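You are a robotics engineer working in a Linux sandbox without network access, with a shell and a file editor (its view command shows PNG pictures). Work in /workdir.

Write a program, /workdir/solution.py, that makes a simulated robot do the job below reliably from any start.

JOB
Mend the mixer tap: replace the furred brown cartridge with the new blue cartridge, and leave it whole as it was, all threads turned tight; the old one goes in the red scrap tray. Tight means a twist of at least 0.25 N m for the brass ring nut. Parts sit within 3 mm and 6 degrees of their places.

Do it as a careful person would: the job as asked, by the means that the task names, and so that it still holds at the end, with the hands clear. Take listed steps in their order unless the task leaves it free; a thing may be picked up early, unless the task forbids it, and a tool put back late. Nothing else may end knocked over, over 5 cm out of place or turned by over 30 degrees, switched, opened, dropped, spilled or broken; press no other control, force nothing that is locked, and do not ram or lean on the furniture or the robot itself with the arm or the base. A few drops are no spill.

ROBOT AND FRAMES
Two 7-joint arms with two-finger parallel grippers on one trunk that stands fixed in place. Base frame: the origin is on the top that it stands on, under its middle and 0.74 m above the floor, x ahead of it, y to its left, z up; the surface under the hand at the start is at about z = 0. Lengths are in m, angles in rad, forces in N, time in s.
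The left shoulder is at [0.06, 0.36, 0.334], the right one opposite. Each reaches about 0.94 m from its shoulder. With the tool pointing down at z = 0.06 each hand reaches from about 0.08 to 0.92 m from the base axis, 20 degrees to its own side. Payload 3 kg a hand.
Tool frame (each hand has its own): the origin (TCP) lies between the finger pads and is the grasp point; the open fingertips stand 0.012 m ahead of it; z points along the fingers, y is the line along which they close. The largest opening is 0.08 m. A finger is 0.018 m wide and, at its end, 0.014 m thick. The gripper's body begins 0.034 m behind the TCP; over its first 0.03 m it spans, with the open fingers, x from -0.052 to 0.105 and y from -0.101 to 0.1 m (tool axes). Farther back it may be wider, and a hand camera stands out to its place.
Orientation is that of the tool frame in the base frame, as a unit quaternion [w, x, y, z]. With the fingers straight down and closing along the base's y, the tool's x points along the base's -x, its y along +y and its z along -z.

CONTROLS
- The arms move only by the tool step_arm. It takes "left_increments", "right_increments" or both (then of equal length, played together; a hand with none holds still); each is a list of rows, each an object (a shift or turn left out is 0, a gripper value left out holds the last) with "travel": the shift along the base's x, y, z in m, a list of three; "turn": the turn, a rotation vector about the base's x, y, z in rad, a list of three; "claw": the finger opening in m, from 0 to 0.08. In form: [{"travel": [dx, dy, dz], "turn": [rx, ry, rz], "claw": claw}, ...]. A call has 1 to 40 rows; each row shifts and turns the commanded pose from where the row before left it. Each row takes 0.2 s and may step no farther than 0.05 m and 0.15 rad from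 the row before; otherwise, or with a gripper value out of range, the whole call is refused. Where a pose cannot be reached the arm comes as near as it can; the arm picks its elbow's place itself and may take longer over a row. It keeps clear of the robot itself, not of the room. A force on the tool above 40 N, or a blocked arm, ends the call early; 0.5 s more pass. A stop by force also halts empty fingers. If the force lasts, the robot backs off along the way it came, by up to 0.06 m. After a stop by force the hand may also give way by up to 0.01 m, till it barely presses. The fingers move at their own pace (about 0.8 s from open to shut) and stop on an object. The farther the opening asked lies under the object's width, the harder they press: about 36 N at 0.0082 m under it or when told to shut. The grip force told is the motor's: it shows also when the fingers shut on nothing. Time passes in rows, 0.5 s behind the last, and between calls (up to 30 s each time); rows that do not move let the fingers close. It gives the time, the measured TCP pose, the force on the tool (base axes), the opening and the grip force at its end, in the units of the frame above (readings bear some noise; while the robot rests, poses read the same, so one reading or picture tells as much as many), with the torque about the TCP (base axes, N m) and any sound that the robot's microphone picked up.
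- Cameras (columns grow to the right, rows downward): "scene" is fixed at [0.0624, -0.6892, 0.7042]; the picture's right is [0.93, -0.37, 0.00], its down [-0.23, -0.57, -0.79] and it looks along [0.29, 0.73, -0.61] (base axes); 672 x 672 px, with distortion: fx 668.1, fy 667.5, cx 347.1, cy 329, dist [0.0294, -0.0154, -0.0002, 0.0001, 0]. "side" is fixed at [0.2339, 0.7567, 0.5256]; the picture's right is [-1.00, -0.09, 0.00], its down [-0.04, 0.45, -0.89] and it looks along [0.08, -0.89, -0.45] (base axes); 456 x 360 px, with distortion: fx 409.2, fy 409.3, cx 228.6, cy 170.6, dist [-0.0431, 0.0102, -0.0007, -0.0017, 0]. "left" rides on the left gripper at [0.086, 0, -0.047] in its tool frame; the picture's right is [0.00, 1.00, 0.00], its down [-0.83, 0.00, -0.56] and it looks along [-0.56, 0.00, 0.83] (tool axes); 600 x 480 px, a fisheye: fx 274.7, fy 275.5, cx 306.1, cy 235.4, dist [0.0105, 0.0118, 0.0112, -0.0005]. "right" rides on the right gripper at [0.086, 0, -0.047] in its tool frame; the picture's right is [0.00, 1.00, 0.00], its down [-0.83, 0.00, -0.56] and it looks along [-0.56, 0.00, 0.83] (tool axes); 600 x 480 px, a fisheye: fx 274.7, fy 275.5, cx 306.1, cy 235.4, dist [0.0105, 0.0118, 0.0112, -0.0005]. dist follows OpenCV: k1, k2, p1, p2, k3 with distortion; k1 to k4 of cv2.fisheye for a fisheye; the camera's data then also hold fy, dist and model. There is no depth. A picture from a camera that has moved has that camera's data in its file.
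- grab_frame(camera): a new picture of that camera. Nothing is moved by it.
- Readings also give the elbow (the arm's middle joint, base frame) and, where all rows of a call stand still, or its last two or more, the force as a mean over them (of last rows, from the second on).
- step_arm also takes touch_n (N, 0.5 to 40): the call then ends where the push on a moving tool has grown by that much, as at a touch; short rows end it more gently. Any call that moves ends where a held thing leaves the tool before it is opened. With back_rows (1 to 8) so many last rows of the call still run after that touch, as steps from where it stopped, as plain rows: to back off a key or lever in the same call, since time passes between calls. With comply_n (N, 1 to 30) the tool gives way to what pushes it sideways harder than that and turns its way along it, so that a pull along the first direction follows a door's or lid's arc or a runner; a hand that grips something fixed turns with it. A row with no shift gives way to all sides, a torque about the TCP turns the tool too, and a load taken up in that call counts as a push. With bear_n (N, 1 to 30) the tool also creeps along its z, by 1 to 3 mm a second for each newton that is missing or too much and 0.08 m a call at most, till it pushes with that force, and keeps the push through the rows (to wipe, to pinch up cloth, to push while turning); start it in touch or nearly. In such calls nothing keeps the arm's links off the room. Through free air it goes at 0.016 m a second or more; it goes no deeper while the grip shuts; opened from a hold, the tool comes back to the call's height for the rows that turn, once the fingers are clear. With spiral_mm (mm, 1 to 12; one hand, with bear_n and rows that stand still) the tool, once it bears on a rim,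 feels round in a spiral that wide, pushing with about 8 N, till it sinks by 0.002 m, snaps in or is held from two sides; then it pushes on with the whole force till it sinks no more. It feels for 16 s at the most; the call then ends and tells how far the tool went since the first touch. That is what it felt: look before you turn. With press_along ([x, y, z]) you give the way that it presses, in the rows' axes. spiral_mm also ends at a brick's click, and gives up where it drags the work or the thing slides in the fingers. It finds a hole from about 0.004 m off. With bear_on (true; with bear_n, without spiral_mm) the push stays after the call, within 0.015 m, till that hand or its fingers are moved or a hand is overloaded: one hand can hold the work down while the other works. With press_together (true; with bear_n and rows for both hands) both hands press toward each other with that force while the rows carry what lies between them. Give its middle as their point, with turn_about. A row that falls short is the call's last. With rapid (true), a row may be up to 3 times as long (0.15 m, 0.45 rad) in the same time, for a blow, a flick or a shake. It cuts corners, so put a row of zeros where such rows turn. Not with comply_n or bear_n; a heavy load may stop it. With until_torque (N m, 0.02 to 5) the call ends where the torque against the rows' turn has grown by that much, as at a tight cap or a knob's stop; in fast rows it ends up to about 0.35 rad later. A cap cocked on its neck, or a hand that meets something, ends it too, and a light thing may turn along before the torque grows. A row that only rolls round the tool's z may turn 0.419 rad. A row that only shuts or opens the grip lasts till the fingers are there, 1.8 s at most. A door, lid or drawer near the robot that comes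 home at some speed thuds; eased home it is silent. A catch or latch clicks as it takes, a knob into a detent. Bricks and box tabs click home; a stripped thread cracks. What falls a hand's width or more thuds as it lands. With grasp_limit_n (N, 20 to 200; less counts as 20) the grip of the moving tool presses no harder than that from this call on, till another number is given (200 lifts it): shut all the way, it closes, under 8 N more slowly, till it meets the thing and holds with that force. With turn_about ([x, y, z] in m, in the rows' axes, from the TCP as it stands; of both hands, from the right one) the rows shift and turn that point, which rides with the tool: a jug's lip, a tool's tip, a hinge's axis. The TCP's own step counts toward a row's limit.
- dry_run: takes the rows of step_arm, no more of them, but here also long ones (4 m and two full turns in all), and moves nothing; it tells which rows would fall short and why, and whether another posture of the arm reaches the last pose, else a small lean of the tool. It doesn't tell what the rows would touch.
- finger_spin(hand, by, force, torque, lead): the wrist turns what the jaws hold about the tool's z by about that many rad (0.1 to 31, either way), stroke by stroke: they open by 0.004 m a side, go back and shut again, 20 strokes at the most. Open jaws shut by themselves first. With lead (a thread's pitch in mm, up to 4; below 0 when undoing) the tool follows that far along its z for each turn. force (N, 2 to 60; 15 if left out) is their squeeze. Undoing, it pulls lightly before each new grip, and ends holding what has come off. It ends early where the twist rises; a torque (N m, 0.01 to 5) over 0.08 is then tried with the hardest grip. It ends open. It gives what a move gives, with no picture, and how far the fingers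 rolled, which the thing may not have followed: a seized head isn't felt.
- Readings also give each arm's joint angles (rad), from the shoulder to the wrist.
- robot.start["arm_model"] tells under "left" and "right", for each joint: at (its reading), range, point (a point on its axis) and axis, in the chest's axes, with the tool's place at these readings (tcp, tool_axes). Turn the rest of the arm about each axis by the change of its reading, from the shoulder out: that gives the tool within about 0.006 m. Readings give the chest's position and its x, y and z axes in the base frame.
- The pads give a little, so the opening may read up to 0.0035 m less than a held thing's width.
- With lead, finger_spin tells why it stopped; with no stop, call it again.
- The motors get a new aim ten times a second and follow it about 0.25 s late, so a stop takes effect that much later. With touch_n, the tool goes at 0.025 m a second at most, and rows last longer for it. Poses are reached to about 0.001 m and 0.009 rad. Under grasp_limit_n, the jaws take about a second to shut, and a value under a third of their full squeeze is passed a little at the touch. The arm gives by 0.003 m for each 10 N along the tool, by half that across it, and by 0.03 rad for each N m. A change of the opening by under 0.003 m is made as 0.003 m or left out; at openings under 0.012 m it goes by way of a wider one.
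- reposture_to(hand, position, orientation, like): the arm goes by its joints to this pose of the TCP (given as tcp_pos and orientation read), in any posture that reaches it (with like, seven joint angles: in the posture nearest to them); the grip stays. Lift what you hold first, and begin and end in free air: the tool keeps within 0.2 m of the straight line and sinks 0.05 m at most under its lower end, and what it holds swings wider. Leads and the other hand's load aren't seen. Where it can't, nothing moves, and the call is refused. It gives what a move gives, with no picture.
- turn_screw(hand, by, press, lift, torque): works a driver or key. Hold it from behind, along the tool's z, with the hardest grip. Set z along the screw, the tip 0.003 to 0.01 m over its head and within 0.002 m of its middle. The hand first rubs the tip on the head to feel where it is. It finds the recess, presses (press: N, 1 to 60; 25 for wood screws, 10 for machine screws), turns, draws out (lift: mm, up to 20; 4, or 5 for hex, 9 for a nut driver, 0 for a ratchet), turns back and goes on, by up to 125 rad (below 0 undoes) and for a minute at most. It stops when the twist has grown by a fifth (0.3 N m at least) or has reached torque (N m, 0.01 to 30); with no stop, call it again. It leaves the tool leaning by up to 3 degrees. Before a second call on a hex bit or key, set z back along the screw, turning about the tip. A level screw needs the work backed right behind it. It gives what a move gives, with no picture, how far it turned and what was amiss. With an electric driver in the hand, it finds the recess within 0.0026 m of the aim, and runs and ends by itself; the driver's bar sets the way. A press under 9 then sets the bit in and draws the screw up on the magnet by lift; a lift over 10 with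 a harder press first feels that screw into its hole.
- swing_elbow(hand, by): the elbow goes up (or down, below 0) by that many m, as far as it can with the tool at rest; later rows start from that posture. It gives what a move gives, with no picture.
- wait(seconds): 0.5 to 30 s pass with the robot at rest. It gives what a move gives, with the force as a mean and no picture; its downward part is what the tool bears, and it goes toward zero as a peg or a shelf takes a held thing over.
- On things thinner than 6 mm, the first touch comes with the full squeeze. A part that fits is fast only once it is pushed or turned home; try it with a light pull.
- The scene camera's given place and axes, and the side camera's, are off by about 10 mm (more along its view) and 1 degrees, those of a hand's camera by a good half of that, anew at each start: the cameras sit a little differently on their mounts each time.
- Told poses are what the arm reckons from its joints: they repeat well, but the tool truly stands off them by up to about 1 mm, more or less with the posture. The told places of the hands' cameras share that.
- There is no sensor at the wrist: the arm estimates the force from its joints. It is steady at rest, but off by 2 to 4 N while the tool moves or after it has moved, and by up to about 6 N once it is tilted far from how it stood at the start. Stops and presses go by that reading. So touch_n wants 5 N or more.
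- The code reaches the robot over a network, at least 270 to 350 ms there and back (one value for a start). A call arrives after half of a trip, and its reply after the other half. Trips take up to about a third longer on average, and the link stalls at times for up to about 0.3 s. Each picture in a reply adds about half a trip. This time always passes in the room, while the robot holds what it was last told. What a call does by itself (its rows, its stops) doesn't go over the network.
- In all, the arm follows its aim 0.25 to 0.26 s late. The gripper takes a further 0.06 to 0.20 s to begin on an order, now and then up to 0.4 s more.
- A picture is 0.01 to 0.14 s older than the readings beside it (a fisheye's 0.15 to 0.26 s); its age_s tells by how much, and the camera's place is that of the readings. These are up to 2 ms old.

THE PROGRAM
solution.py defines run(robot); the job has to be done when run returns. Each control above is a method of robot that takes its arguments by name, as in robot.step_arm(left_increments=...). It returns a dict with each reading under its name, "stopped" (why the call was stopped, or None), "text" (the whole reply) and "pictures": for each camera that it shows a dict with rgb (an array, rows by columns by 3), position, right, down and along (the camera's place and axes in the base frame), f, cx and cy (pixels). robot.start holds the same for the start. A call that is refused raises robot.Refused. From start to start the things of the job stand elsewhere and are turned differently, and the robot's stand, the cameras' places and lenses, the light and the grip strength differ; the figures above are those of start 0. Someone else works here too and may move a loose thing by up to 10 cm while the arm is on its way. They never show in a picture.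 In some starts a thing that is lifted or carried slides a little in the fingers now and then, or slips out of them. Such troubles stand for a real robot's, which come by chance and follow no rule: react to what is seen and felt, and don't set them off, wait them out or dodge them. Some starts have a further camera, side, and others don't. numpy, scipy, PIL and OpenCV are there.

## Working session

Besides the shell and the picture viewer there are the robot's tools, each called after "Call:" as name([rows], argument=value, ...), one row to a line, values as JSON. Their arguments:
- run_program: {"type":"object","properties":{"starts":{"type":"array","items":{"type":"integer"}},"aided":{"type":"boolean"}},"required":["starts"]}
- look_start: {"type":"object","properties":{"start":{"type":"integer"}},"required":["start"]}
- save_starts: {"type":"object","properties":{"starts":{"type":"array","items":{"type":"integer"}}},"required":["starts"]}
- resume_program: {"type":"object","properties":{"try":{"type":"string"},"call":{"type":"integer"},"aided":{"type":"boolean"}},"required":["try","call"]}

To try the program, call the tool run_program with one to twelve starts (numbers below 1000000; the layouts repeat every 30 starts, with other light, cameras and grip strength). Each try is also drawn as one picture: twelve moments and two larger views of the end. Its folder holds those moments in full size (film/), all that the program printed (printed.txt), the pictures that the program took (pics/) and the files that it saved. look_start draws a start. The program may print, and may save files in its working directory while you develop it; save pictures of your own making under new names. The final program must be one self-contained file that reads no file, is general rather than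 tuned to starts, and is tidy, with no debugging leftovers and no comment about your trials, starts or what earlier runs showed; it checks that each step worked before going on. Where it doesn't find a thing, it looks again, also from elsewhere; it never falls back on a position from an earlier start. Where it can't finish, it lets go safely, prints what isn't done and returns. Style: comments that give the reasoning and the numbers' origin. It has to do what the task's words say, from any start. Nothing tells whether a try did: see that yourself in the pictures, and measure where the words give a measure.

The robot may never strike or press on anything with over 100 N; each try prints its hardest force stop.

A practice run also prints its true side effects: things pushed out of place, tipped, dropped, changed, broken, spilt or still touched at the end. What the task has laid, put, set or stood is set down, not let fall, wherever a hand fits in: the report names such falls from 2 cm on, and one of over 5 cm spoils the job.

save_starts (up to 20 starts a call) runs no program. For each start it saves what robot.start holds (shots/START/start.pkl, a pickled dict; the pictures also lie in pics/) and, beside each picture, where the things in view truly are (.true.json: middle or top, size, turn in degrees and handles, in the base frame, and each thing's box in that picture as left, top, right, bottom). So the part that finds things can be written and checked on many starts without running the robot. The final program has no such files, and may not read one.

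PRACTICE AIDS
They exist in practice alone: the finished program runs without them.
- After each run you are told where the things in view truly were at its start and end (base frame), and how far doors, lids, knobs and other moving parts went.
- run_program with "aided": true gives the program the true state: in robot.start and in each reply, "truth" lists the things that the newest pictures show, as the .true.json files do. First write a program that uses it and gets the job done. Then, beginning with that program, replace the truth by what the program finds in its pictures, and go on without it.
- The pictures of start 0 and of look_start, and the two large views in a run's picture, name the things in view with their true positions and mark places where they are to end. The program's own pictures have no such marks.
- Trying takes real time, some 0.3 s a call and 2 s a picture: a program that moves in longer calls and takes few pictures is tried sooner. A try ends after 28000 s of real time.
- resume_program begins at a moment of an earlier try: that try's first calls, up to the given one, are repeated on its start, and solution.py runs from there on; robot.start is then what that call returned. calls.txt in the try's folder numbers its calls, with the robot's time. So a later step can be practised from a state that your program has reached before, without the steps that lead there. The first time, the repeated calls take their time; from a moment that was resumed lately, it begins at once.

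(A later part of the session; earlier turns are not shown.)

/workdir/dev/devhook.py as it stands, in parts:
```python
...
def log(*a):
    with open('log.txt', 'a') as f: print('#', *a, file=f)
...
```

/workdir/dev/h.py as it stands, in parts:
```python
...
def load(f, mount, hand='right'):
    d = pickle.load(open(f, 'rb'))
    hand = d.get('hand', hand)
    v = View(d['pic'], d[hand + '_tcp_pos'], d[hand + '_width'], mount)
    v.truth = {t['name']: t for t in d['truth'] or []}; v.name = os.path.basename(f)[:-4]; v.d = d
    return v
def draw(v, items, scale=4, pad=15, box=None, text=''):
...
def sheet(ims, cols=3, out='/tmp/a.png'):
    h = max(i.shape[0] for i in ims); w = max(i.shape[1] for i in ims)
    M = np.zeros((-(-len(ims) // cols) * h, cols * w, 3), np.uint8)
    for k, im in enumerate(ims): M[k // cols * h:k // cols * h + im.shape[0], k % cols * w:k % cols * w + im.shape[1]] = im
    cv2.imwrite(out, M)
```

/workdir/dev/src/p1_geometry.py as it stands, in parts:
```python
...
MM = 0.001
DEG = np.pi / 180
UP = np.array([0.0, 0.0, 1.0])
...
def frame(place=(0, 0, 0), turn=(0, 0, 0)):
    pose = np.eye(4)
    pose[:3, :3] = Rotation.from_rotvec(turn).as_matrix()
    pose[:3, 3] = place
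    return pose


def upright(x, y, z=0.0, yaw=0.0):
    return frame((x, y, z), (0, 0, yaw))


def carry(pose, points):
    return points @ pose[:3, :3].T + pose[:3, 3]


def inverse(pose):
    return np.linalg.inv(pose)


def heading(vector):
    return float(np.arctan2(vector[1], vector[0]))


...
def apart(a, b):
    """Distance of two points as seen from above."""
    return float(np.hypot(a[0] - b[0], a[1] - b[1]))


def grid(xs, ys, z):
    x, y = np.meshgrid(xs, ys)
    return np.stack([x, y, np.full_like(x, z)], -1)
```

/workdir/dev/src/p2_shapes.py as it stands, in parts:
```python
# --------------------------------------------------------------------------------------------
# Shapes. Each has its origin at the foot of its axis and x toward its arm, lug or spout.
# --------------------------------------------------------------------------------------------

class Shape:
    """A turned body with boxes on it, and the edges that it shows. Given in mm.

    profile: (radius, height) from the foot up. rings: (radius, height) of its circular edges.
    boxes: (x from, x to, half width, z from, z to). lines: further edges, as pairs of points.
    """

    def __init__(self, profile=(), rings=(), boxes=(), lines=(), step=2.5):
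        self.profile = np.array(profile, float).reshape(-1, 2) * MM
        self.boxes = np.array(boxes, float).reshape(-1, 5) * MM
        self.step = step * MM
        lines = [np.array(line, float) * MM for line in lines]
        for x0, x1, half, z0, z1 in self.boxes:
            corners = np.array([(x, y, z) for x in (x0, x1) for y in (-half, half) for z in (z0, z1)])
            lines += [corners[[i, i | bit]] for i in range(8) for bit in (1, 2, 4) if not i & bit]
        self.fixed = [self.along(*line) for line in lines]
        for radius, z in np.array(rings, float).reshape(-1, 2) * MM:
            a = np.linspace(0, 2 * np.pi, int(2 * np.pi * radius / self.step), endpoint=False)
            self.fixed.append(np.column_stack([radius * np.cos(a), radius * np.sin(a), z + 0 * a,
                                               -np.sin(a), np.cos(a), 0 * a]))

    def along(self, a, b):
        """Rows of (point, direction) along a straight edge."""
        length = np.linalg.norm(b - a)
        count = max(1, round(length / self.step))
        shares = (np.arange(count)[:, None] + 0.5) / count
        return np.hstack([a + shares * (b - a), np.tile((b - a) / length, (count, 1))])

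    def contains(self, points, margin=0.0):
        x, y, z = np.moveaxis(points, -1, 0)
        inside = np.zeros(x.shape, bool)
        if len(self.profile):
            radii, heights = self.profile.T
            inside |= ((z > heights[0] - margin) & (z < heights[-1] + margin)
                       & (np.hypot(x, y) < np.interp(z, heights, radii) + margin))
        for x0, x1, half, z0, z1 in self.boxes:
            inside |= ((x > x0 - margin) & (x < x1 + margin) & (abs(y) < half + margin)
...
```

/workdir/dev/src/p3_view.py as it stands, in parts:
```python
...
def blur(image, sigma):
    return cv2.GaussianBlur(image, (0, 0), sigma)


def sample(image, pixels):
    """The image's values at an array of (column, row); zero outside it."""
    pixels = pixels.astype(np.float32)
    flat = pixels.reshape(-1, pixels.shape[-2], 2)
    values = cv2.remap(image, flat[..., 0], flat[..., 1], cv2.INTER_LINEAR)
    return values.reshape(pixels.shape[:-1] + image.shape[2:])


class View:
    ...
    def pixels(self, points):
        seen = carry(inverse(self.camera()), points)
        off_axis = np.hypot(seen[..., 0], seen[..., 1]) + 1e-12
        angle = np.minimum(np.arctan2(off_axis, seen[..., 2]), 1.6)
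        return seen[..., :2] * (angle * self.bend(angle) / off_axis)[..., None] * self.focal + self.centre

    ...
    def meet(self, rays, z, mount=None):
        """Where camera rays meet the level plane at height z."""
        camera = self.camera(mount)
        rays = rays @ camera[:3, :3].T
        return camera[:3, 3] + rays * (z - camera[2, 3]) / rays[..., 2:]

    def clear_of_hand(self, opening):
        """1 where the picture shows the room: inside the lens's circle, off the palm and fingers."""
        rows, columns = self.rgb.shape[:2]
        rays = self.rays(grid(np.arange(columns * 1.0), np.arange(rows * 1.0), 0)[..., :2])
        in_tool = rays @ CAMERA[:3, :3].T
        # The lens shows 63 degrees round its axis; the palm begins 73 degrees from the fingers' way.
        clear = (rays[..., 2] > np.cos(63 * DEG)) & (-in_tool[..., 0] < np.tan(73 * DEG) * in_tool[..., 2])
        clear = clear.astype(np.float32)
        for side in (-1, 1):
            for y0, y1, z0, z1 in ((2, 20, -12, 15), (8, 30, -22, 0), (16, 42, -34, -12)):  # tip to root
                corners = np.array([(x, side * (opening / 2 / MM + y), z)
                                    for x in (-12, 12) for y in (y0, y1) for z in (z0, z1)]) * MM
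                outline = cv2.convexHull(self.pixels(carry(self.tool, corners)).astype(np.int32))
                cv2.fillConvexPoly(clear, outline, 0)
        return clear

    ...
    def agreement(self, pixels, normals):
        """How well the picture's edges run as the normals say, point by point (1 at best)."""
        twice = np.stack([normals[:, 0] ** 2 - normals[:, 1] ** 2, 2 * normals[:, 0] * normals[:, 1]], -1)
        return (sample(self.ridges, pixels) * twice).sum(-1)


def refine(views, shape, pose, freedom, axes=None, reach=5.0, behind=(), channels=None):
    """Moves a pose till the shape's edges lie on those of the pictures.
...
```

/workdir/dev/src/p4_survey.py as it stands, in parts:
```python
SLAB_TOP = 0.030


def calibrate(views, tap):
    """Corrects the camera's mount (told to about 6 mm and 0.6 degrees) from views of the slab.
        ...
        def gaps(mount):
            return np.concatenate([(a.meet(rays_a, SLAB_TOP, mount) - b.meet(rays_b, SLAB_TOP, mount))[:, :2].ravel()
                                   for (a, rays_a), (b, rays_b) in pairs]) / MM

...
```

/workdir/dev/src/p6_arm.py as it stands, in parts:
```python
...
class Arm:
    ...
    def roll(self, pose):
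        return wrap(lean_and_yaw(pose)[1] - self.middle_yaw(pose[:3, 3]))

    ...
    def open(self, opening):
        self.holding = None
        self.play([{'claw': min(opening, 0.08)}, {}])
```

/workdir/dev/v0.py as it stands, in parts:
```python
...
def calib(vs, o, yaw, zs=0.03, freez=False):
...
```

View /tmp/a.png

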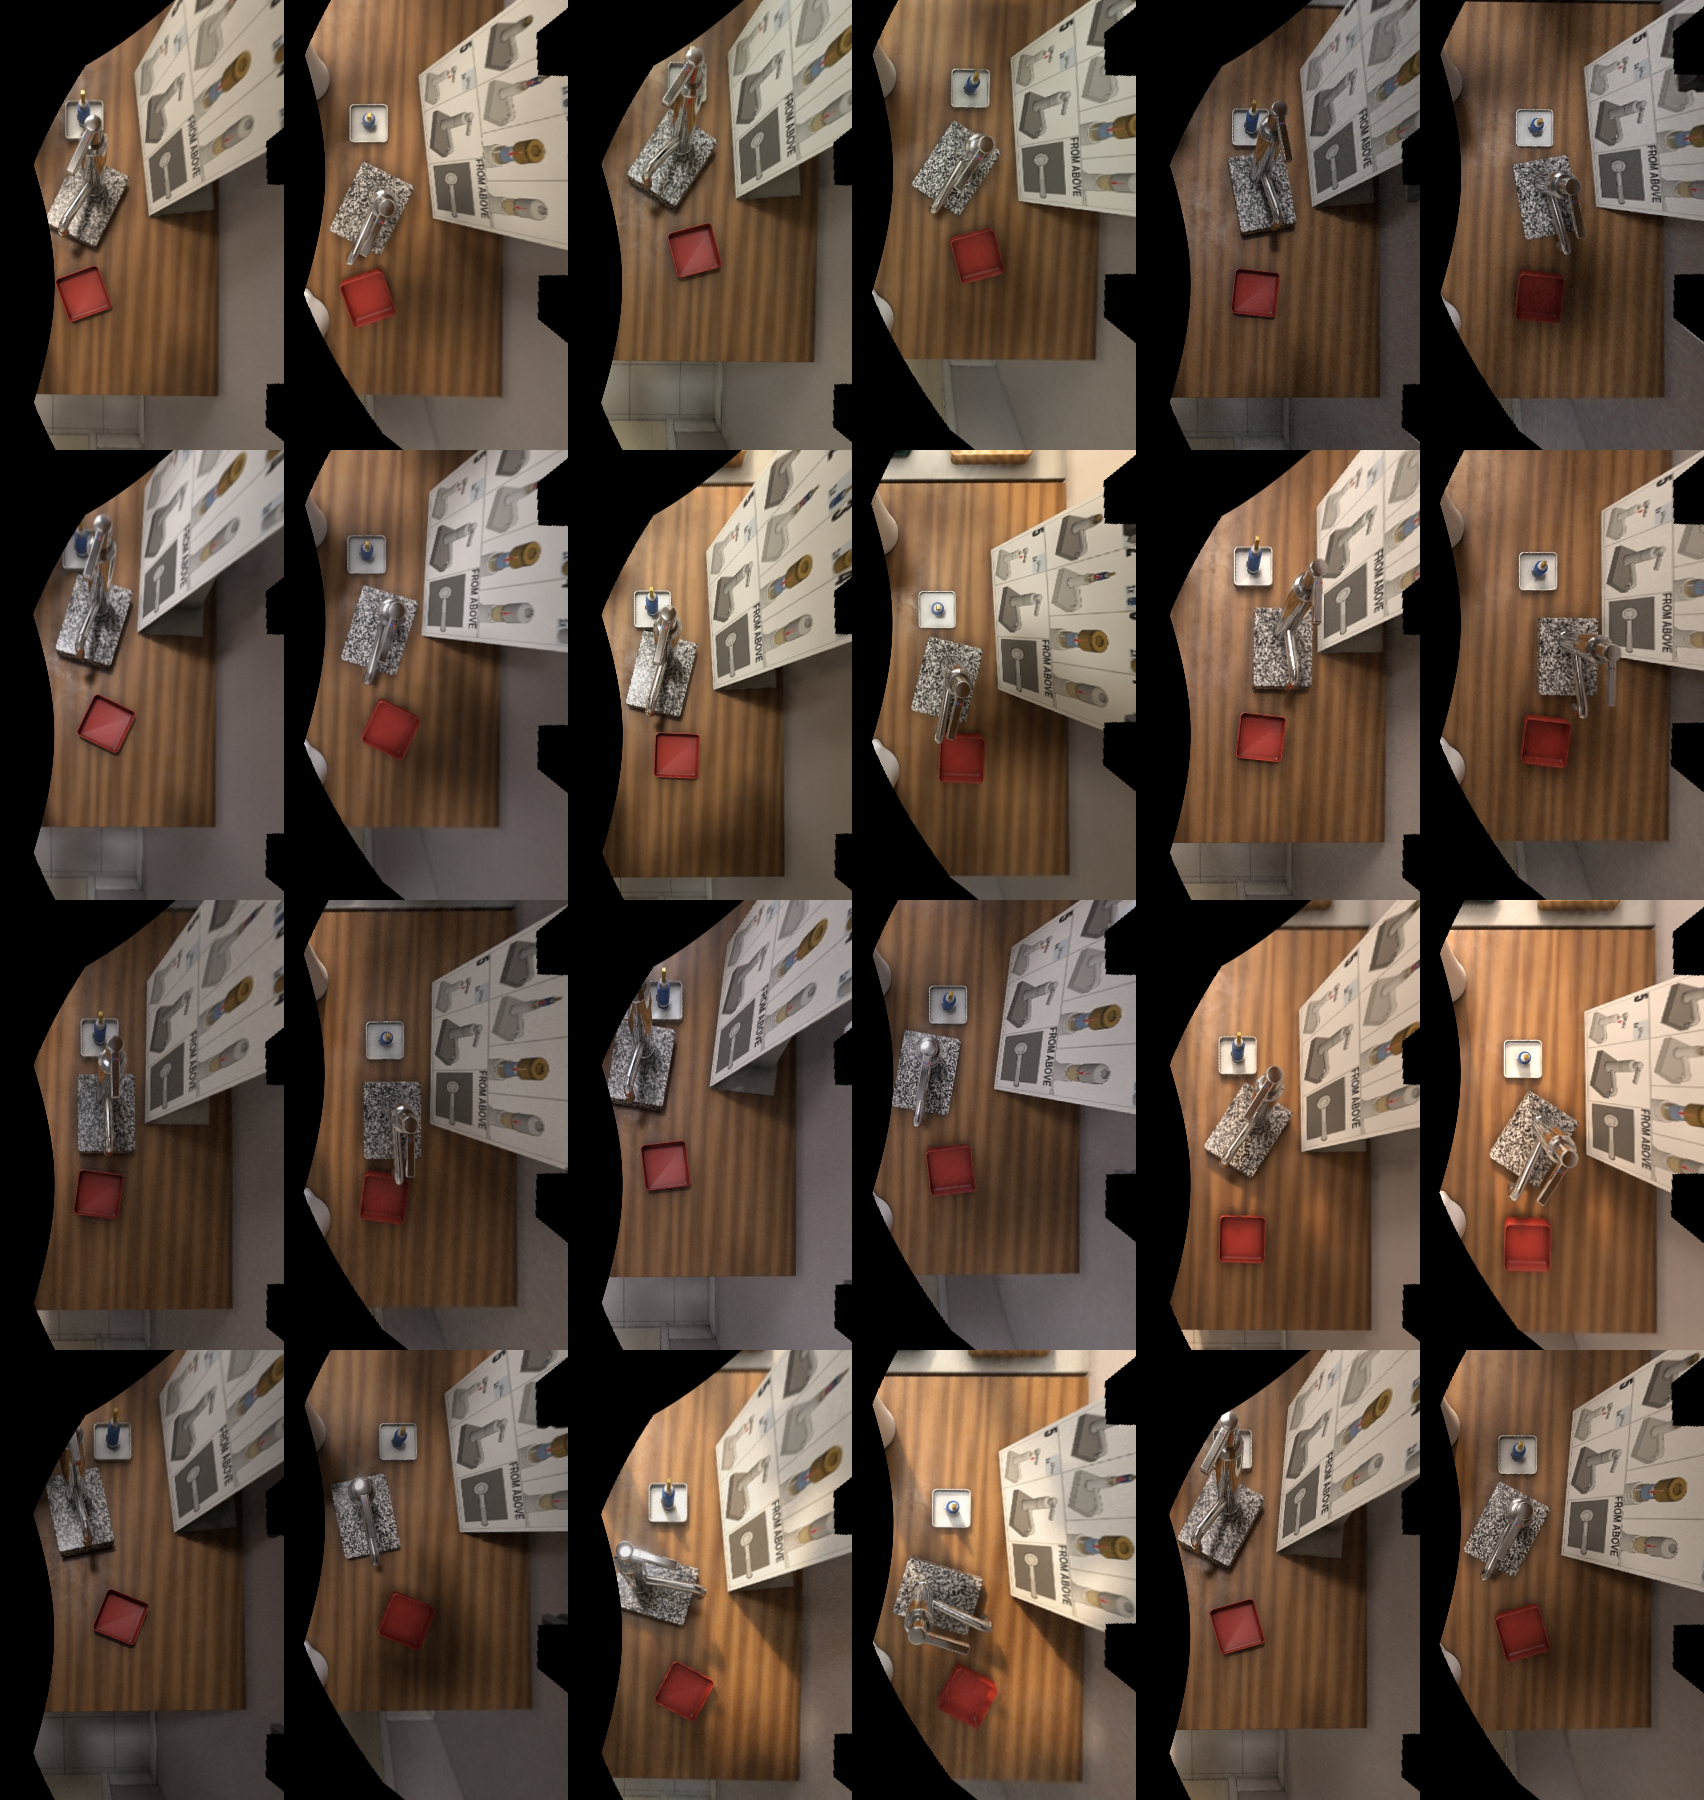

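```bash
cd /workdir/dev; cat >> src/p2_shapes.py <<'E'
class Slab(Shape):
    """The granite plate. Only its outline against the wood is a usable edge."""

    def edges(self, eye):
        x0, x1, half, _, top = self.boxes[0]
        corners = np.array([(x0, -half, 0), (x1, -half, 0), (x1, half, 0), (x0, half, 0)])
        rows = []
        for a, b in zip(corners, np.roll(corners, -1, 0)):
            lift = top * UP * (np.cross(b - a, eye - a)[2] > 0)  # from outside, the foot's edge shows
            rows.append(self.along(a + lift, b + lift)[2:-2])
        rows = np.vstack(rows)
        return rows[:, :3], rows[:, 3:]


SLAB_TOP = 0.030
SLAB = Slab(boxes=[(-65, 150, 80, 0, 30)], step=4)
TAP = Shape(profile=[(30, 30), (30, 195)], boxes=[(0, 176, 14, 70, 128)])


E
python - <<'E'
s=open('src/p4_survey.py').read()
s=s.replace("SLAB_TOP = 0.030\n\n\n",'''# --------------------------------------------------------------------------------------------
# Finding the tap and the tray, and correcting the camera's mount
# --------------------------------------------------------------------------------------------

def tints(rgb):
    """Red over green and green over blue, as logarithms: they don't depend on the brightness."""
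    logs = np.log(rgb + 4)
    return logs[..., :2] - logs[..., 1:]


def spot_tap(view):
    """The tap's pose to a few mm, or None: a speckled rectangle with the chrome body toward one end."""
    cell = 3 * MM
    plane = grid(np.arange(-0.05, 0.75, cell), np.arange(-0.5, 0.5, cell), SLAB_TOP)
    # Speckles change in every direction at once; wood grain and print change mainly in one.
    speckle = np.sqrt(np.maximum(cv2.cornerMinEigenVal(view.contrast[..., 0], 5, ksize=3), 0))
    speckle = sample(speckle * view.clear, view.pixels(plane))
    speckle = np.minimum(speckle / np.percentile(speckle, 97), 1)
    x0, x1, half = SLAB.boxes[0, :3]
    window = grid(np.arange(-50, 51) * cell, np.arange(-50, 51) * cell, 0)
    best = (0.0, None, None)
    for yaw in np.arange(0, 180, 3) * DEG:
        beyond = (abs(carry(upright(0, 0, 0, -yaw), window)[..., :2]) - ((x1 - x0) / 2, half)).max(-1)
        inner, rim = beyond < 0, (beyond >= 0) & (beyond < 0.015)
        match = cv2.filter2D(speckle, -1, (inner / inner.sum() - rim / rim.sum()).astype(np.float32))
        _, score, _, (column, row) = cv2.minMaxLoc(match)
        if score > best[0]:
            best = (score, plane[row, column], yaw)
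    score, middle, yaw = best
    log('spot', score)
    if score < 0.25:
        return None
    return [upright(*middle[:2], 0, yaw + flip) @ frame((-(x0 + x1) / 2, 0, 0)) for flip in (0, np.pi)]


def fit_tap(views, tap, reach=5.0, behind=()):
    """Lays the slab's outline on the step from grey stone to brown wood. Returns pose and agreement."""
    stone = carry(tap, grid(np.linspace(-0.04, 0.13, 40), np.array([-0.065, -0.055, 0.055, 0.065]), SLAB_TOP))

    def brownness(view):
        red, _, blue = blur(view.rgb, 0.8).transpose(2, 0, 1)
        grey = np.exp(np.median(tints(sample(view.rgb, view.pixels(stone))).sum(-1)))  # the light's own cast
        return 2 * (red - grey * blue) / (blur(view.rgb.mean(2), 10) + 25)

    return refine(views, SLAB, tap, (0.02, 0.02, 0, 0, 0, 0.1), reach=reach,
                  behind=[(TAP, tap), *behind], channels=brownness)


''')
s=s.replace("""            return np.concatenate([(a.meet(rays_a, SLAB_TOP, mount) - b.meet(rays_b, SLAB_TOP, mount))[:, :2].ravel()
                                   for (a, rays_a), (b, rays_b) in pairs]) / MM""","""            return np.concatenate([(a.meet(rays_a, SLAB_TOP, mount) - b.meet(rays_b, SLAB_TOP, mount))[:, :2].ravel()
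                                   for (a, rays_a), (b, rays_b) in pairs]) / MM""")
open('src/p4_survey.py','w').write(s)
s=open('src/p3_view.py').read()
s=s.replace("((2, 20, -12, 15), (8, 30, -22, 0), (16, 42, -34, -12))","((2, 18, -12, 15), (8, 26, -22, 0), (14, 34, -34, -14))")
open('src/p3_view.py','w').write(s)
E
echo "def log(*a): print('  #', *a)" >> h.py
cat > t4.py <<'E'
from h import *
import time
M={}
for s in (0,2,4,5,6,11,12,14,15,17,19):
    mount=np.zeros(6); R=f'../runs/016_start{s}/'
    sv=load(sorted(glob.glob(R+'*survey.pkl'))[1],mount)
    t=sv.truth['chrome dome']; T=upright(*t['centre'][:2],0,t['yaw']*DEG)
    def err(p): d=inverse(T)@p; return '%.1f %.1f mm %.2f deg'%(d[0,3]/MM,d[1,3]/MM,heading(d[:3,0])/DEG)
    t0=time.time()
    c=spot_tap(sv); tap=min(c,key=lambda p:apart(p[:3,3],T[:3,3]))
    vs=[load(f,mount) for f in sorted(glob.glob(R+'*calib.pkl'))]
    res=calibrate(vs,tap); M[s]=mount.copy()
    tap2,q=fit_tap(vs,tap,8)
    print(s,'coarse',err(tap),'| res %.2f'%(res/MM),(mount*1000).round(1),'| fine',err(tap2),'q %.2f'%q,'%.1fs'%(time.time()-t0))
    T=tap2
    print('     single:',[err(fit_tap([v],tap2@upright(0.002,-0.002,0,0.01))[0]) for v in vs[:3]+[load(f,mount) for f in sorted(glob.glob(R+'*tap.pkl'))]])
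pickle.dump(M,open('mounts16.pkl','wb'))
E
python t4.py
```

```text
  # spot 0.5161707997322083
0 coarse -5.3 4.4 mm -1.00 deg | res 0.11 [-0.4 -0.9  4.3 13.2  2.2 -4.7] | fine 0.0 -0.3 mm -0.06 deg q 0.34 3.2s
     single: ['0.4 -0.1 mm 0.05 deg', '0.2 0.0 mm -0.04 deg', '-0.1 0.2 mm -0.11 deg', '1.7 0.2 mm -0.01 deg', '0.7 -0.4 mm -0.12 deg', '-0.1 -0.6 mm 0.07 deg']
  # spot 0.47621363401412964
2 coarse 1.0 -2.7 mm 0.00 deg | res 0.13 [  0.2  -4.8   4.1  -6.6   2.8 -19.8] | fine 0.8 -0.4 mm 0.43 deg q 0.39 3.1s
     single: ['-0.4 0.2 mm -0.14 deg', '-0.3 0.2 mm 0.04 deg', '-0.1 0.1 mm 0.02 deg', '0.8 0.0 mm 0.06 deg', '-0.5 -0.0 mm 0.27 deg', '-0.2 -0.1 mm 0.04 deg']
  # spot 0.5601626634597778
4 coarse 6.0 -11.0 mm -2.00 deg | res 0.20 [ 4.6  4.4  1.8 -5.6 11.8 -2. ] | fine 0.9 0.3 mm -0.35 deg q 0.40 3.1s
     single: ['-0.4 -0.7 mm 0.17 deg', '0.0 2.3 mm -0.52 deg', '-0.3 0.0 mm 0.01 deg', '0.5 -0.3 mm 0.07 deg', '0.3 0.3 mm -0.02 deg', '-0.0 -0.0 mm -0.07 deg']
  # spot 0.4585350453853607
5 coarse -6.5 -0.8 mm -1.00 deg | res 0.13 [-4.1 -2.9  6.4 -0.4  3.  -4.5] | fine -0.3 -0.7 mm 0.10 deg q 0.45 3.1s
     single: ['-0.0 0.0 mm 0.07 deg', '0.6 0.7 mm -0.06 deg', '-1.2 0.1 mm -0.01 deg', '0.7 0.6 mm 0.03 deg', '0.5 0.2 mm 0.13 deg', '0.2 -0.3 mm 0.06 deg']
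  # spot 0.6203347444534302
6 coarse 0.2 7.3 mm -1.00 deg | res 0.13 [ 0.8 -3.7 -9.4 -4.5  6.1  4.8] | fine -0.1 0.2 mm 0.11 deg q 0.39 3.1s
     single: ['0.5 0.0 mm 0.00 deg', '0.2 2.4 mm -0.42 deg', '-2.3 0.0 mm -0.03 deg', '12.7 -0.0 mm -0.07 deg', '0.3 -0.0 mm -0.07 deg', '-0.1 0.3 mm -0.18 deg']
  # spot 0.42952632904052734
11 coarse -6.3 -5.3 mm 4.00 deg | res 0.17 [-2.4 -5.   3.9 -2.7 -7.1 -6.3] | fine 0.1 1.0 mm 0.18 deg q 0.43 3.1s
     single: ['0.1 -0.4 mm 0.22 deg', '0.5 2.2 mm -0.82 deg', '-1.7 0.2 mm -0.08 deg', '1.6 -0.2 mm 0.08 deg', '-0.1 -0.1 mm -0.07 deg', '0.1 -0.1 mm -0.01 deg']
  # spot 0.5087317824363708
12 coarse -3.4 2.8 mm 3.00 deg | res 0.22 [-1.  -2.9 -2.1  0.4 -4.5  3. ] | fine 0.2 -0.3 mm 0.02 deg q 0.41 3.2s
     single: ['0.1 -0.1 mm 0.17 deg', '0.6 2.7 mm -0.70 deg', '-1.7 -0.3 mm -0.12 deg', '1.6 -0.3 mm 0.02 deg', '0.5 -0.2 mm -0.02 deg', '-0.0 0.0 mm -0.17 deg']
  # spot 0.5253919959068298
14 coarse -4.7 -13.4 mm 1.00 deg | res 0.13 [-2.7  4.6  8.4 -7.6 -5.  -4.9] | fine 0.2 -0.9 mm 0.31 deg q 0.41 3.1s
     single: ['0.3 -0.5 mm 0.25 deg', '0.1 0.5 mm -0.17 deg', '-0.4 0.5 mm -0.06 deg', '0.8 0.1 mm -0.03 deg', '0.3 -0.1 mm 0.06 deg', '0.1 -0.3 mm 0.06 deg']
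  # spot 0.46160781383514404
15 coarse 75.8 -16.1 mm 93.00 deg | res 0.27 [-1.9 -8.4  1.9 -1.   7.6  2.7] | fine 69.7 -13.8 mm 90.27 deg q 0.11 3.2s
     single: ['-0.4 0.5 mm 0.04 deg', '0.6 -0.1 mm 0.01 deg', '-0.1 -0.1 mm -0.05 deg', '0.5 -10.3 mm -0.42 deg', '-0.2 -0.0 mm -0.01 deg', '-0.7 0.1 mm 0.05 deg']
  # spot 0.41970136761665344
17 coarse -8.3 1.9 mm -2.00 deg | res 0.11 [  1.9   1.5  10.9   7.9   4.7 -14.8] | fine -0.9 0.2 mm 0.37 deg q 0.44 3.1s
     single: ['0.1 -0.3 mm 0.25 deg', '-0.1 0.2 mm -0.05 deg', '0.2 0.0 mm -0.12 deg', '0.4 0.3 mm 0.02 deg', '-0.0 0.1 mm 0.14 deg', '0.5 0.1 mm -0.03 deg']
  # spot 0.43374839425086975
19 coarse -0.7 -6.9 mm 1.00 deg | res 0.16 [-1.2 -4.2 10.8 -9.6 -1.9  2.3] | fine 0.5 -0.3 mm 0.09 deg q 0.35 3.1s
     single: ['-0.0 0.4 mm -0.23 deg', '0.1 -0.2 mm -0.05 deg', '0.1 -0.2 mm 0.13 deg', '0.2 -0.0 mm -0.03 deg', '0.0 0.0 mm 0.29 deg', '-0.1 -0.4 mm -0.01 deg']
```

```bash
cd /workdir/dev; cat > t5.py <<'E'
from h import *
ims=[]
for s in (0,4,6,14,15,17):
    view=load(sorted(glob.glob(f'../runs/016_start{s}/*survey.pkl'))[1],np.zeros(6))
    plane = grid(np.arange(0.0, 0.75, .003), np.arange(0.5, -0.7, -.003), SLAB_TOP)
    px=view.pixels(plane)
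    sp = np.sqrt(np.maximum(cv2.cornerMinEigenVal(view.contrast[..., 0], 3, ksize=3), 0))
    sp = sample(sp*view.clear,px); sp=np.minimum(sp/np.percentile(sp,97),1)
    t=sample(tints(blur(view.rgb,1.0)),px); ok=sample(view.clear,px)>0.99
    t0=np.median(t[40:330,50:160][ok[40:330,50:160]],0); print(s,t0)
    d=t-t0
    ims+= [cv2.cvtColor((sp*255).astype(np.uint8),8), np.clip(np.dstack([128+d[...,1]*250,128+0*d[...,0],128+d[...,0]*250]),0,255).astype(np.uint8), cv2.cvtColor((np.clip(t.sum(2)/t0.sum(),0,1.2)*200).astype(np.uint8),8)]
sheet(ims,6)
E
python t5.py
```

```text
0 [0.3336 0.372 ]
4 [0.2999 0.2954]
6 [0.2928 0.3467]
14 [0.3135 0.2898]
15 [0.3818 0.4157]
17 [0.3138 0.3559]
```

View /tmp/a.png

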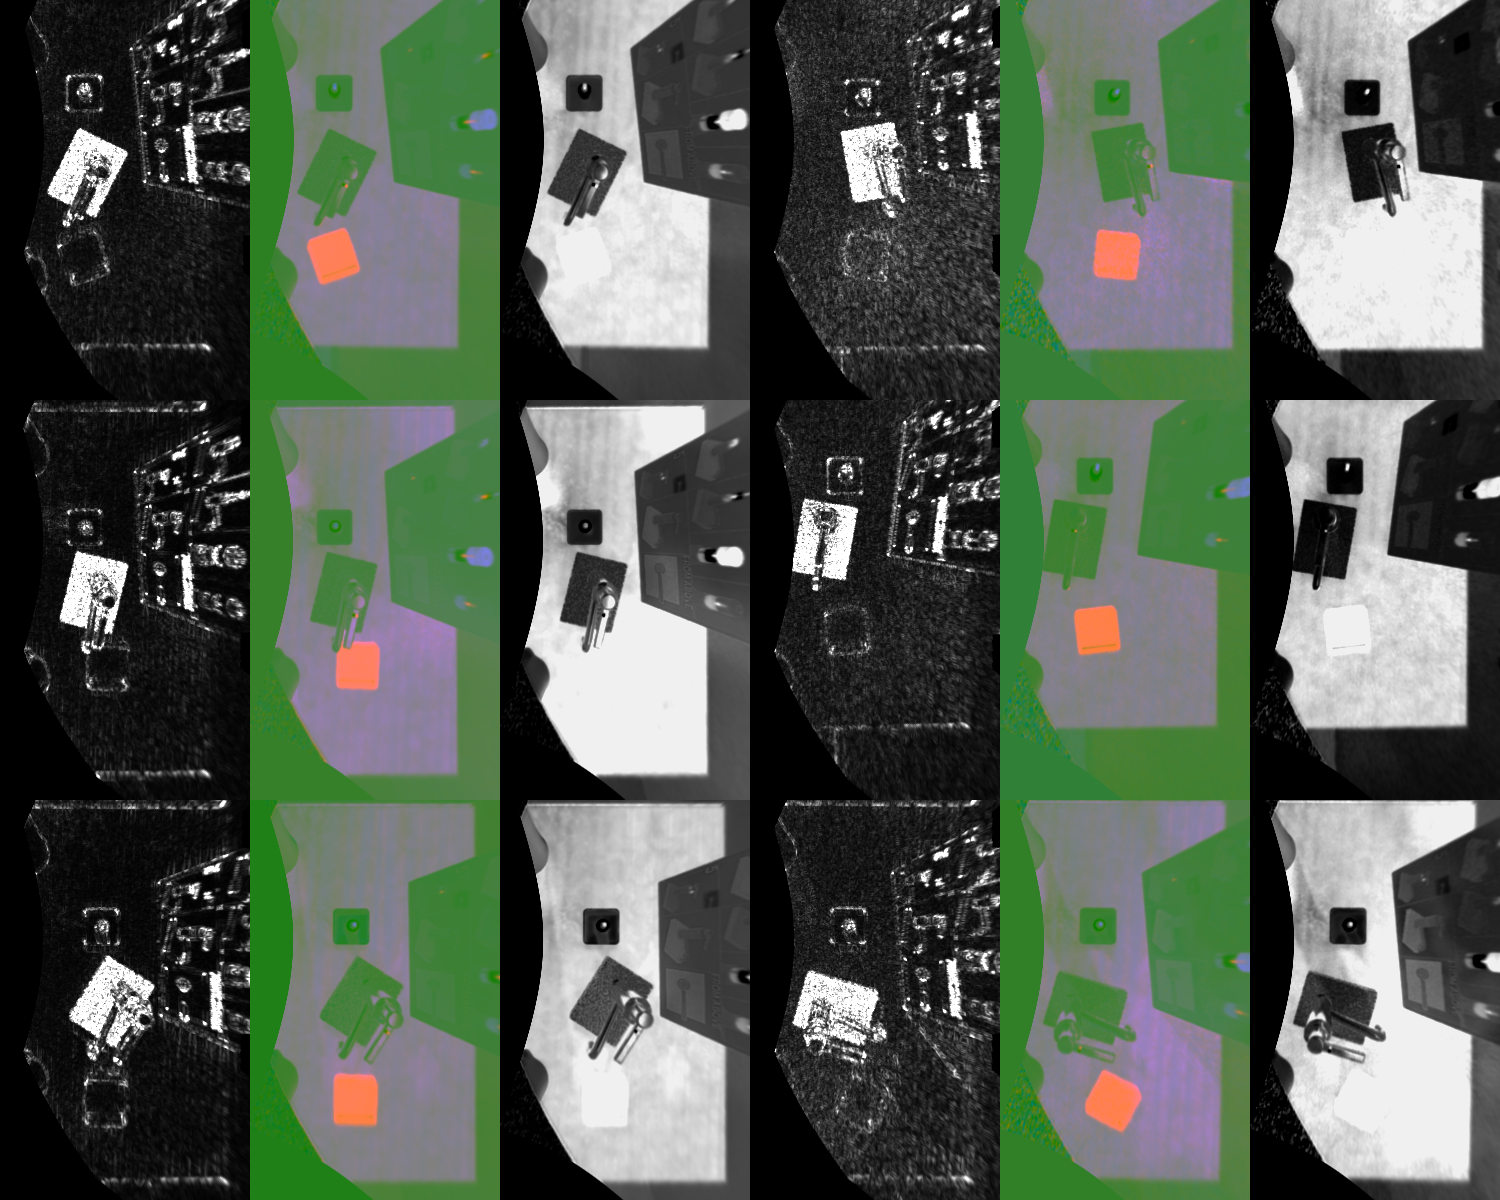

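```bash
cd /workdir/dev; cat > t6.py <<'E'
from h import *
M=pickle.load(open('mounts16.pkl','rb')); ims=[]
for s,k in ((6,1),(6,2),(6,6),(12,1),(12,2),(12,6)):
    R=f'../runs/016_start{s}/'; vs=[load(f,M[s]) for f in sorted(glob.glob(R+'*calib.pkl'))+sorted(glob.glob(R+'*tap.pkl'))]
    t=vs[0].truth['chrome dome']; T=upright(*t['centre'][:2],0,t['yaw']*DEG)
    tap,q=fit_tap(vs,T)
    ims.append(draw(vs[k],[(SLAB,tap,[(TAP,tap)])],pad=10))
sheet(ims,3)
E
python t6.py
```

```text
(no output)
```

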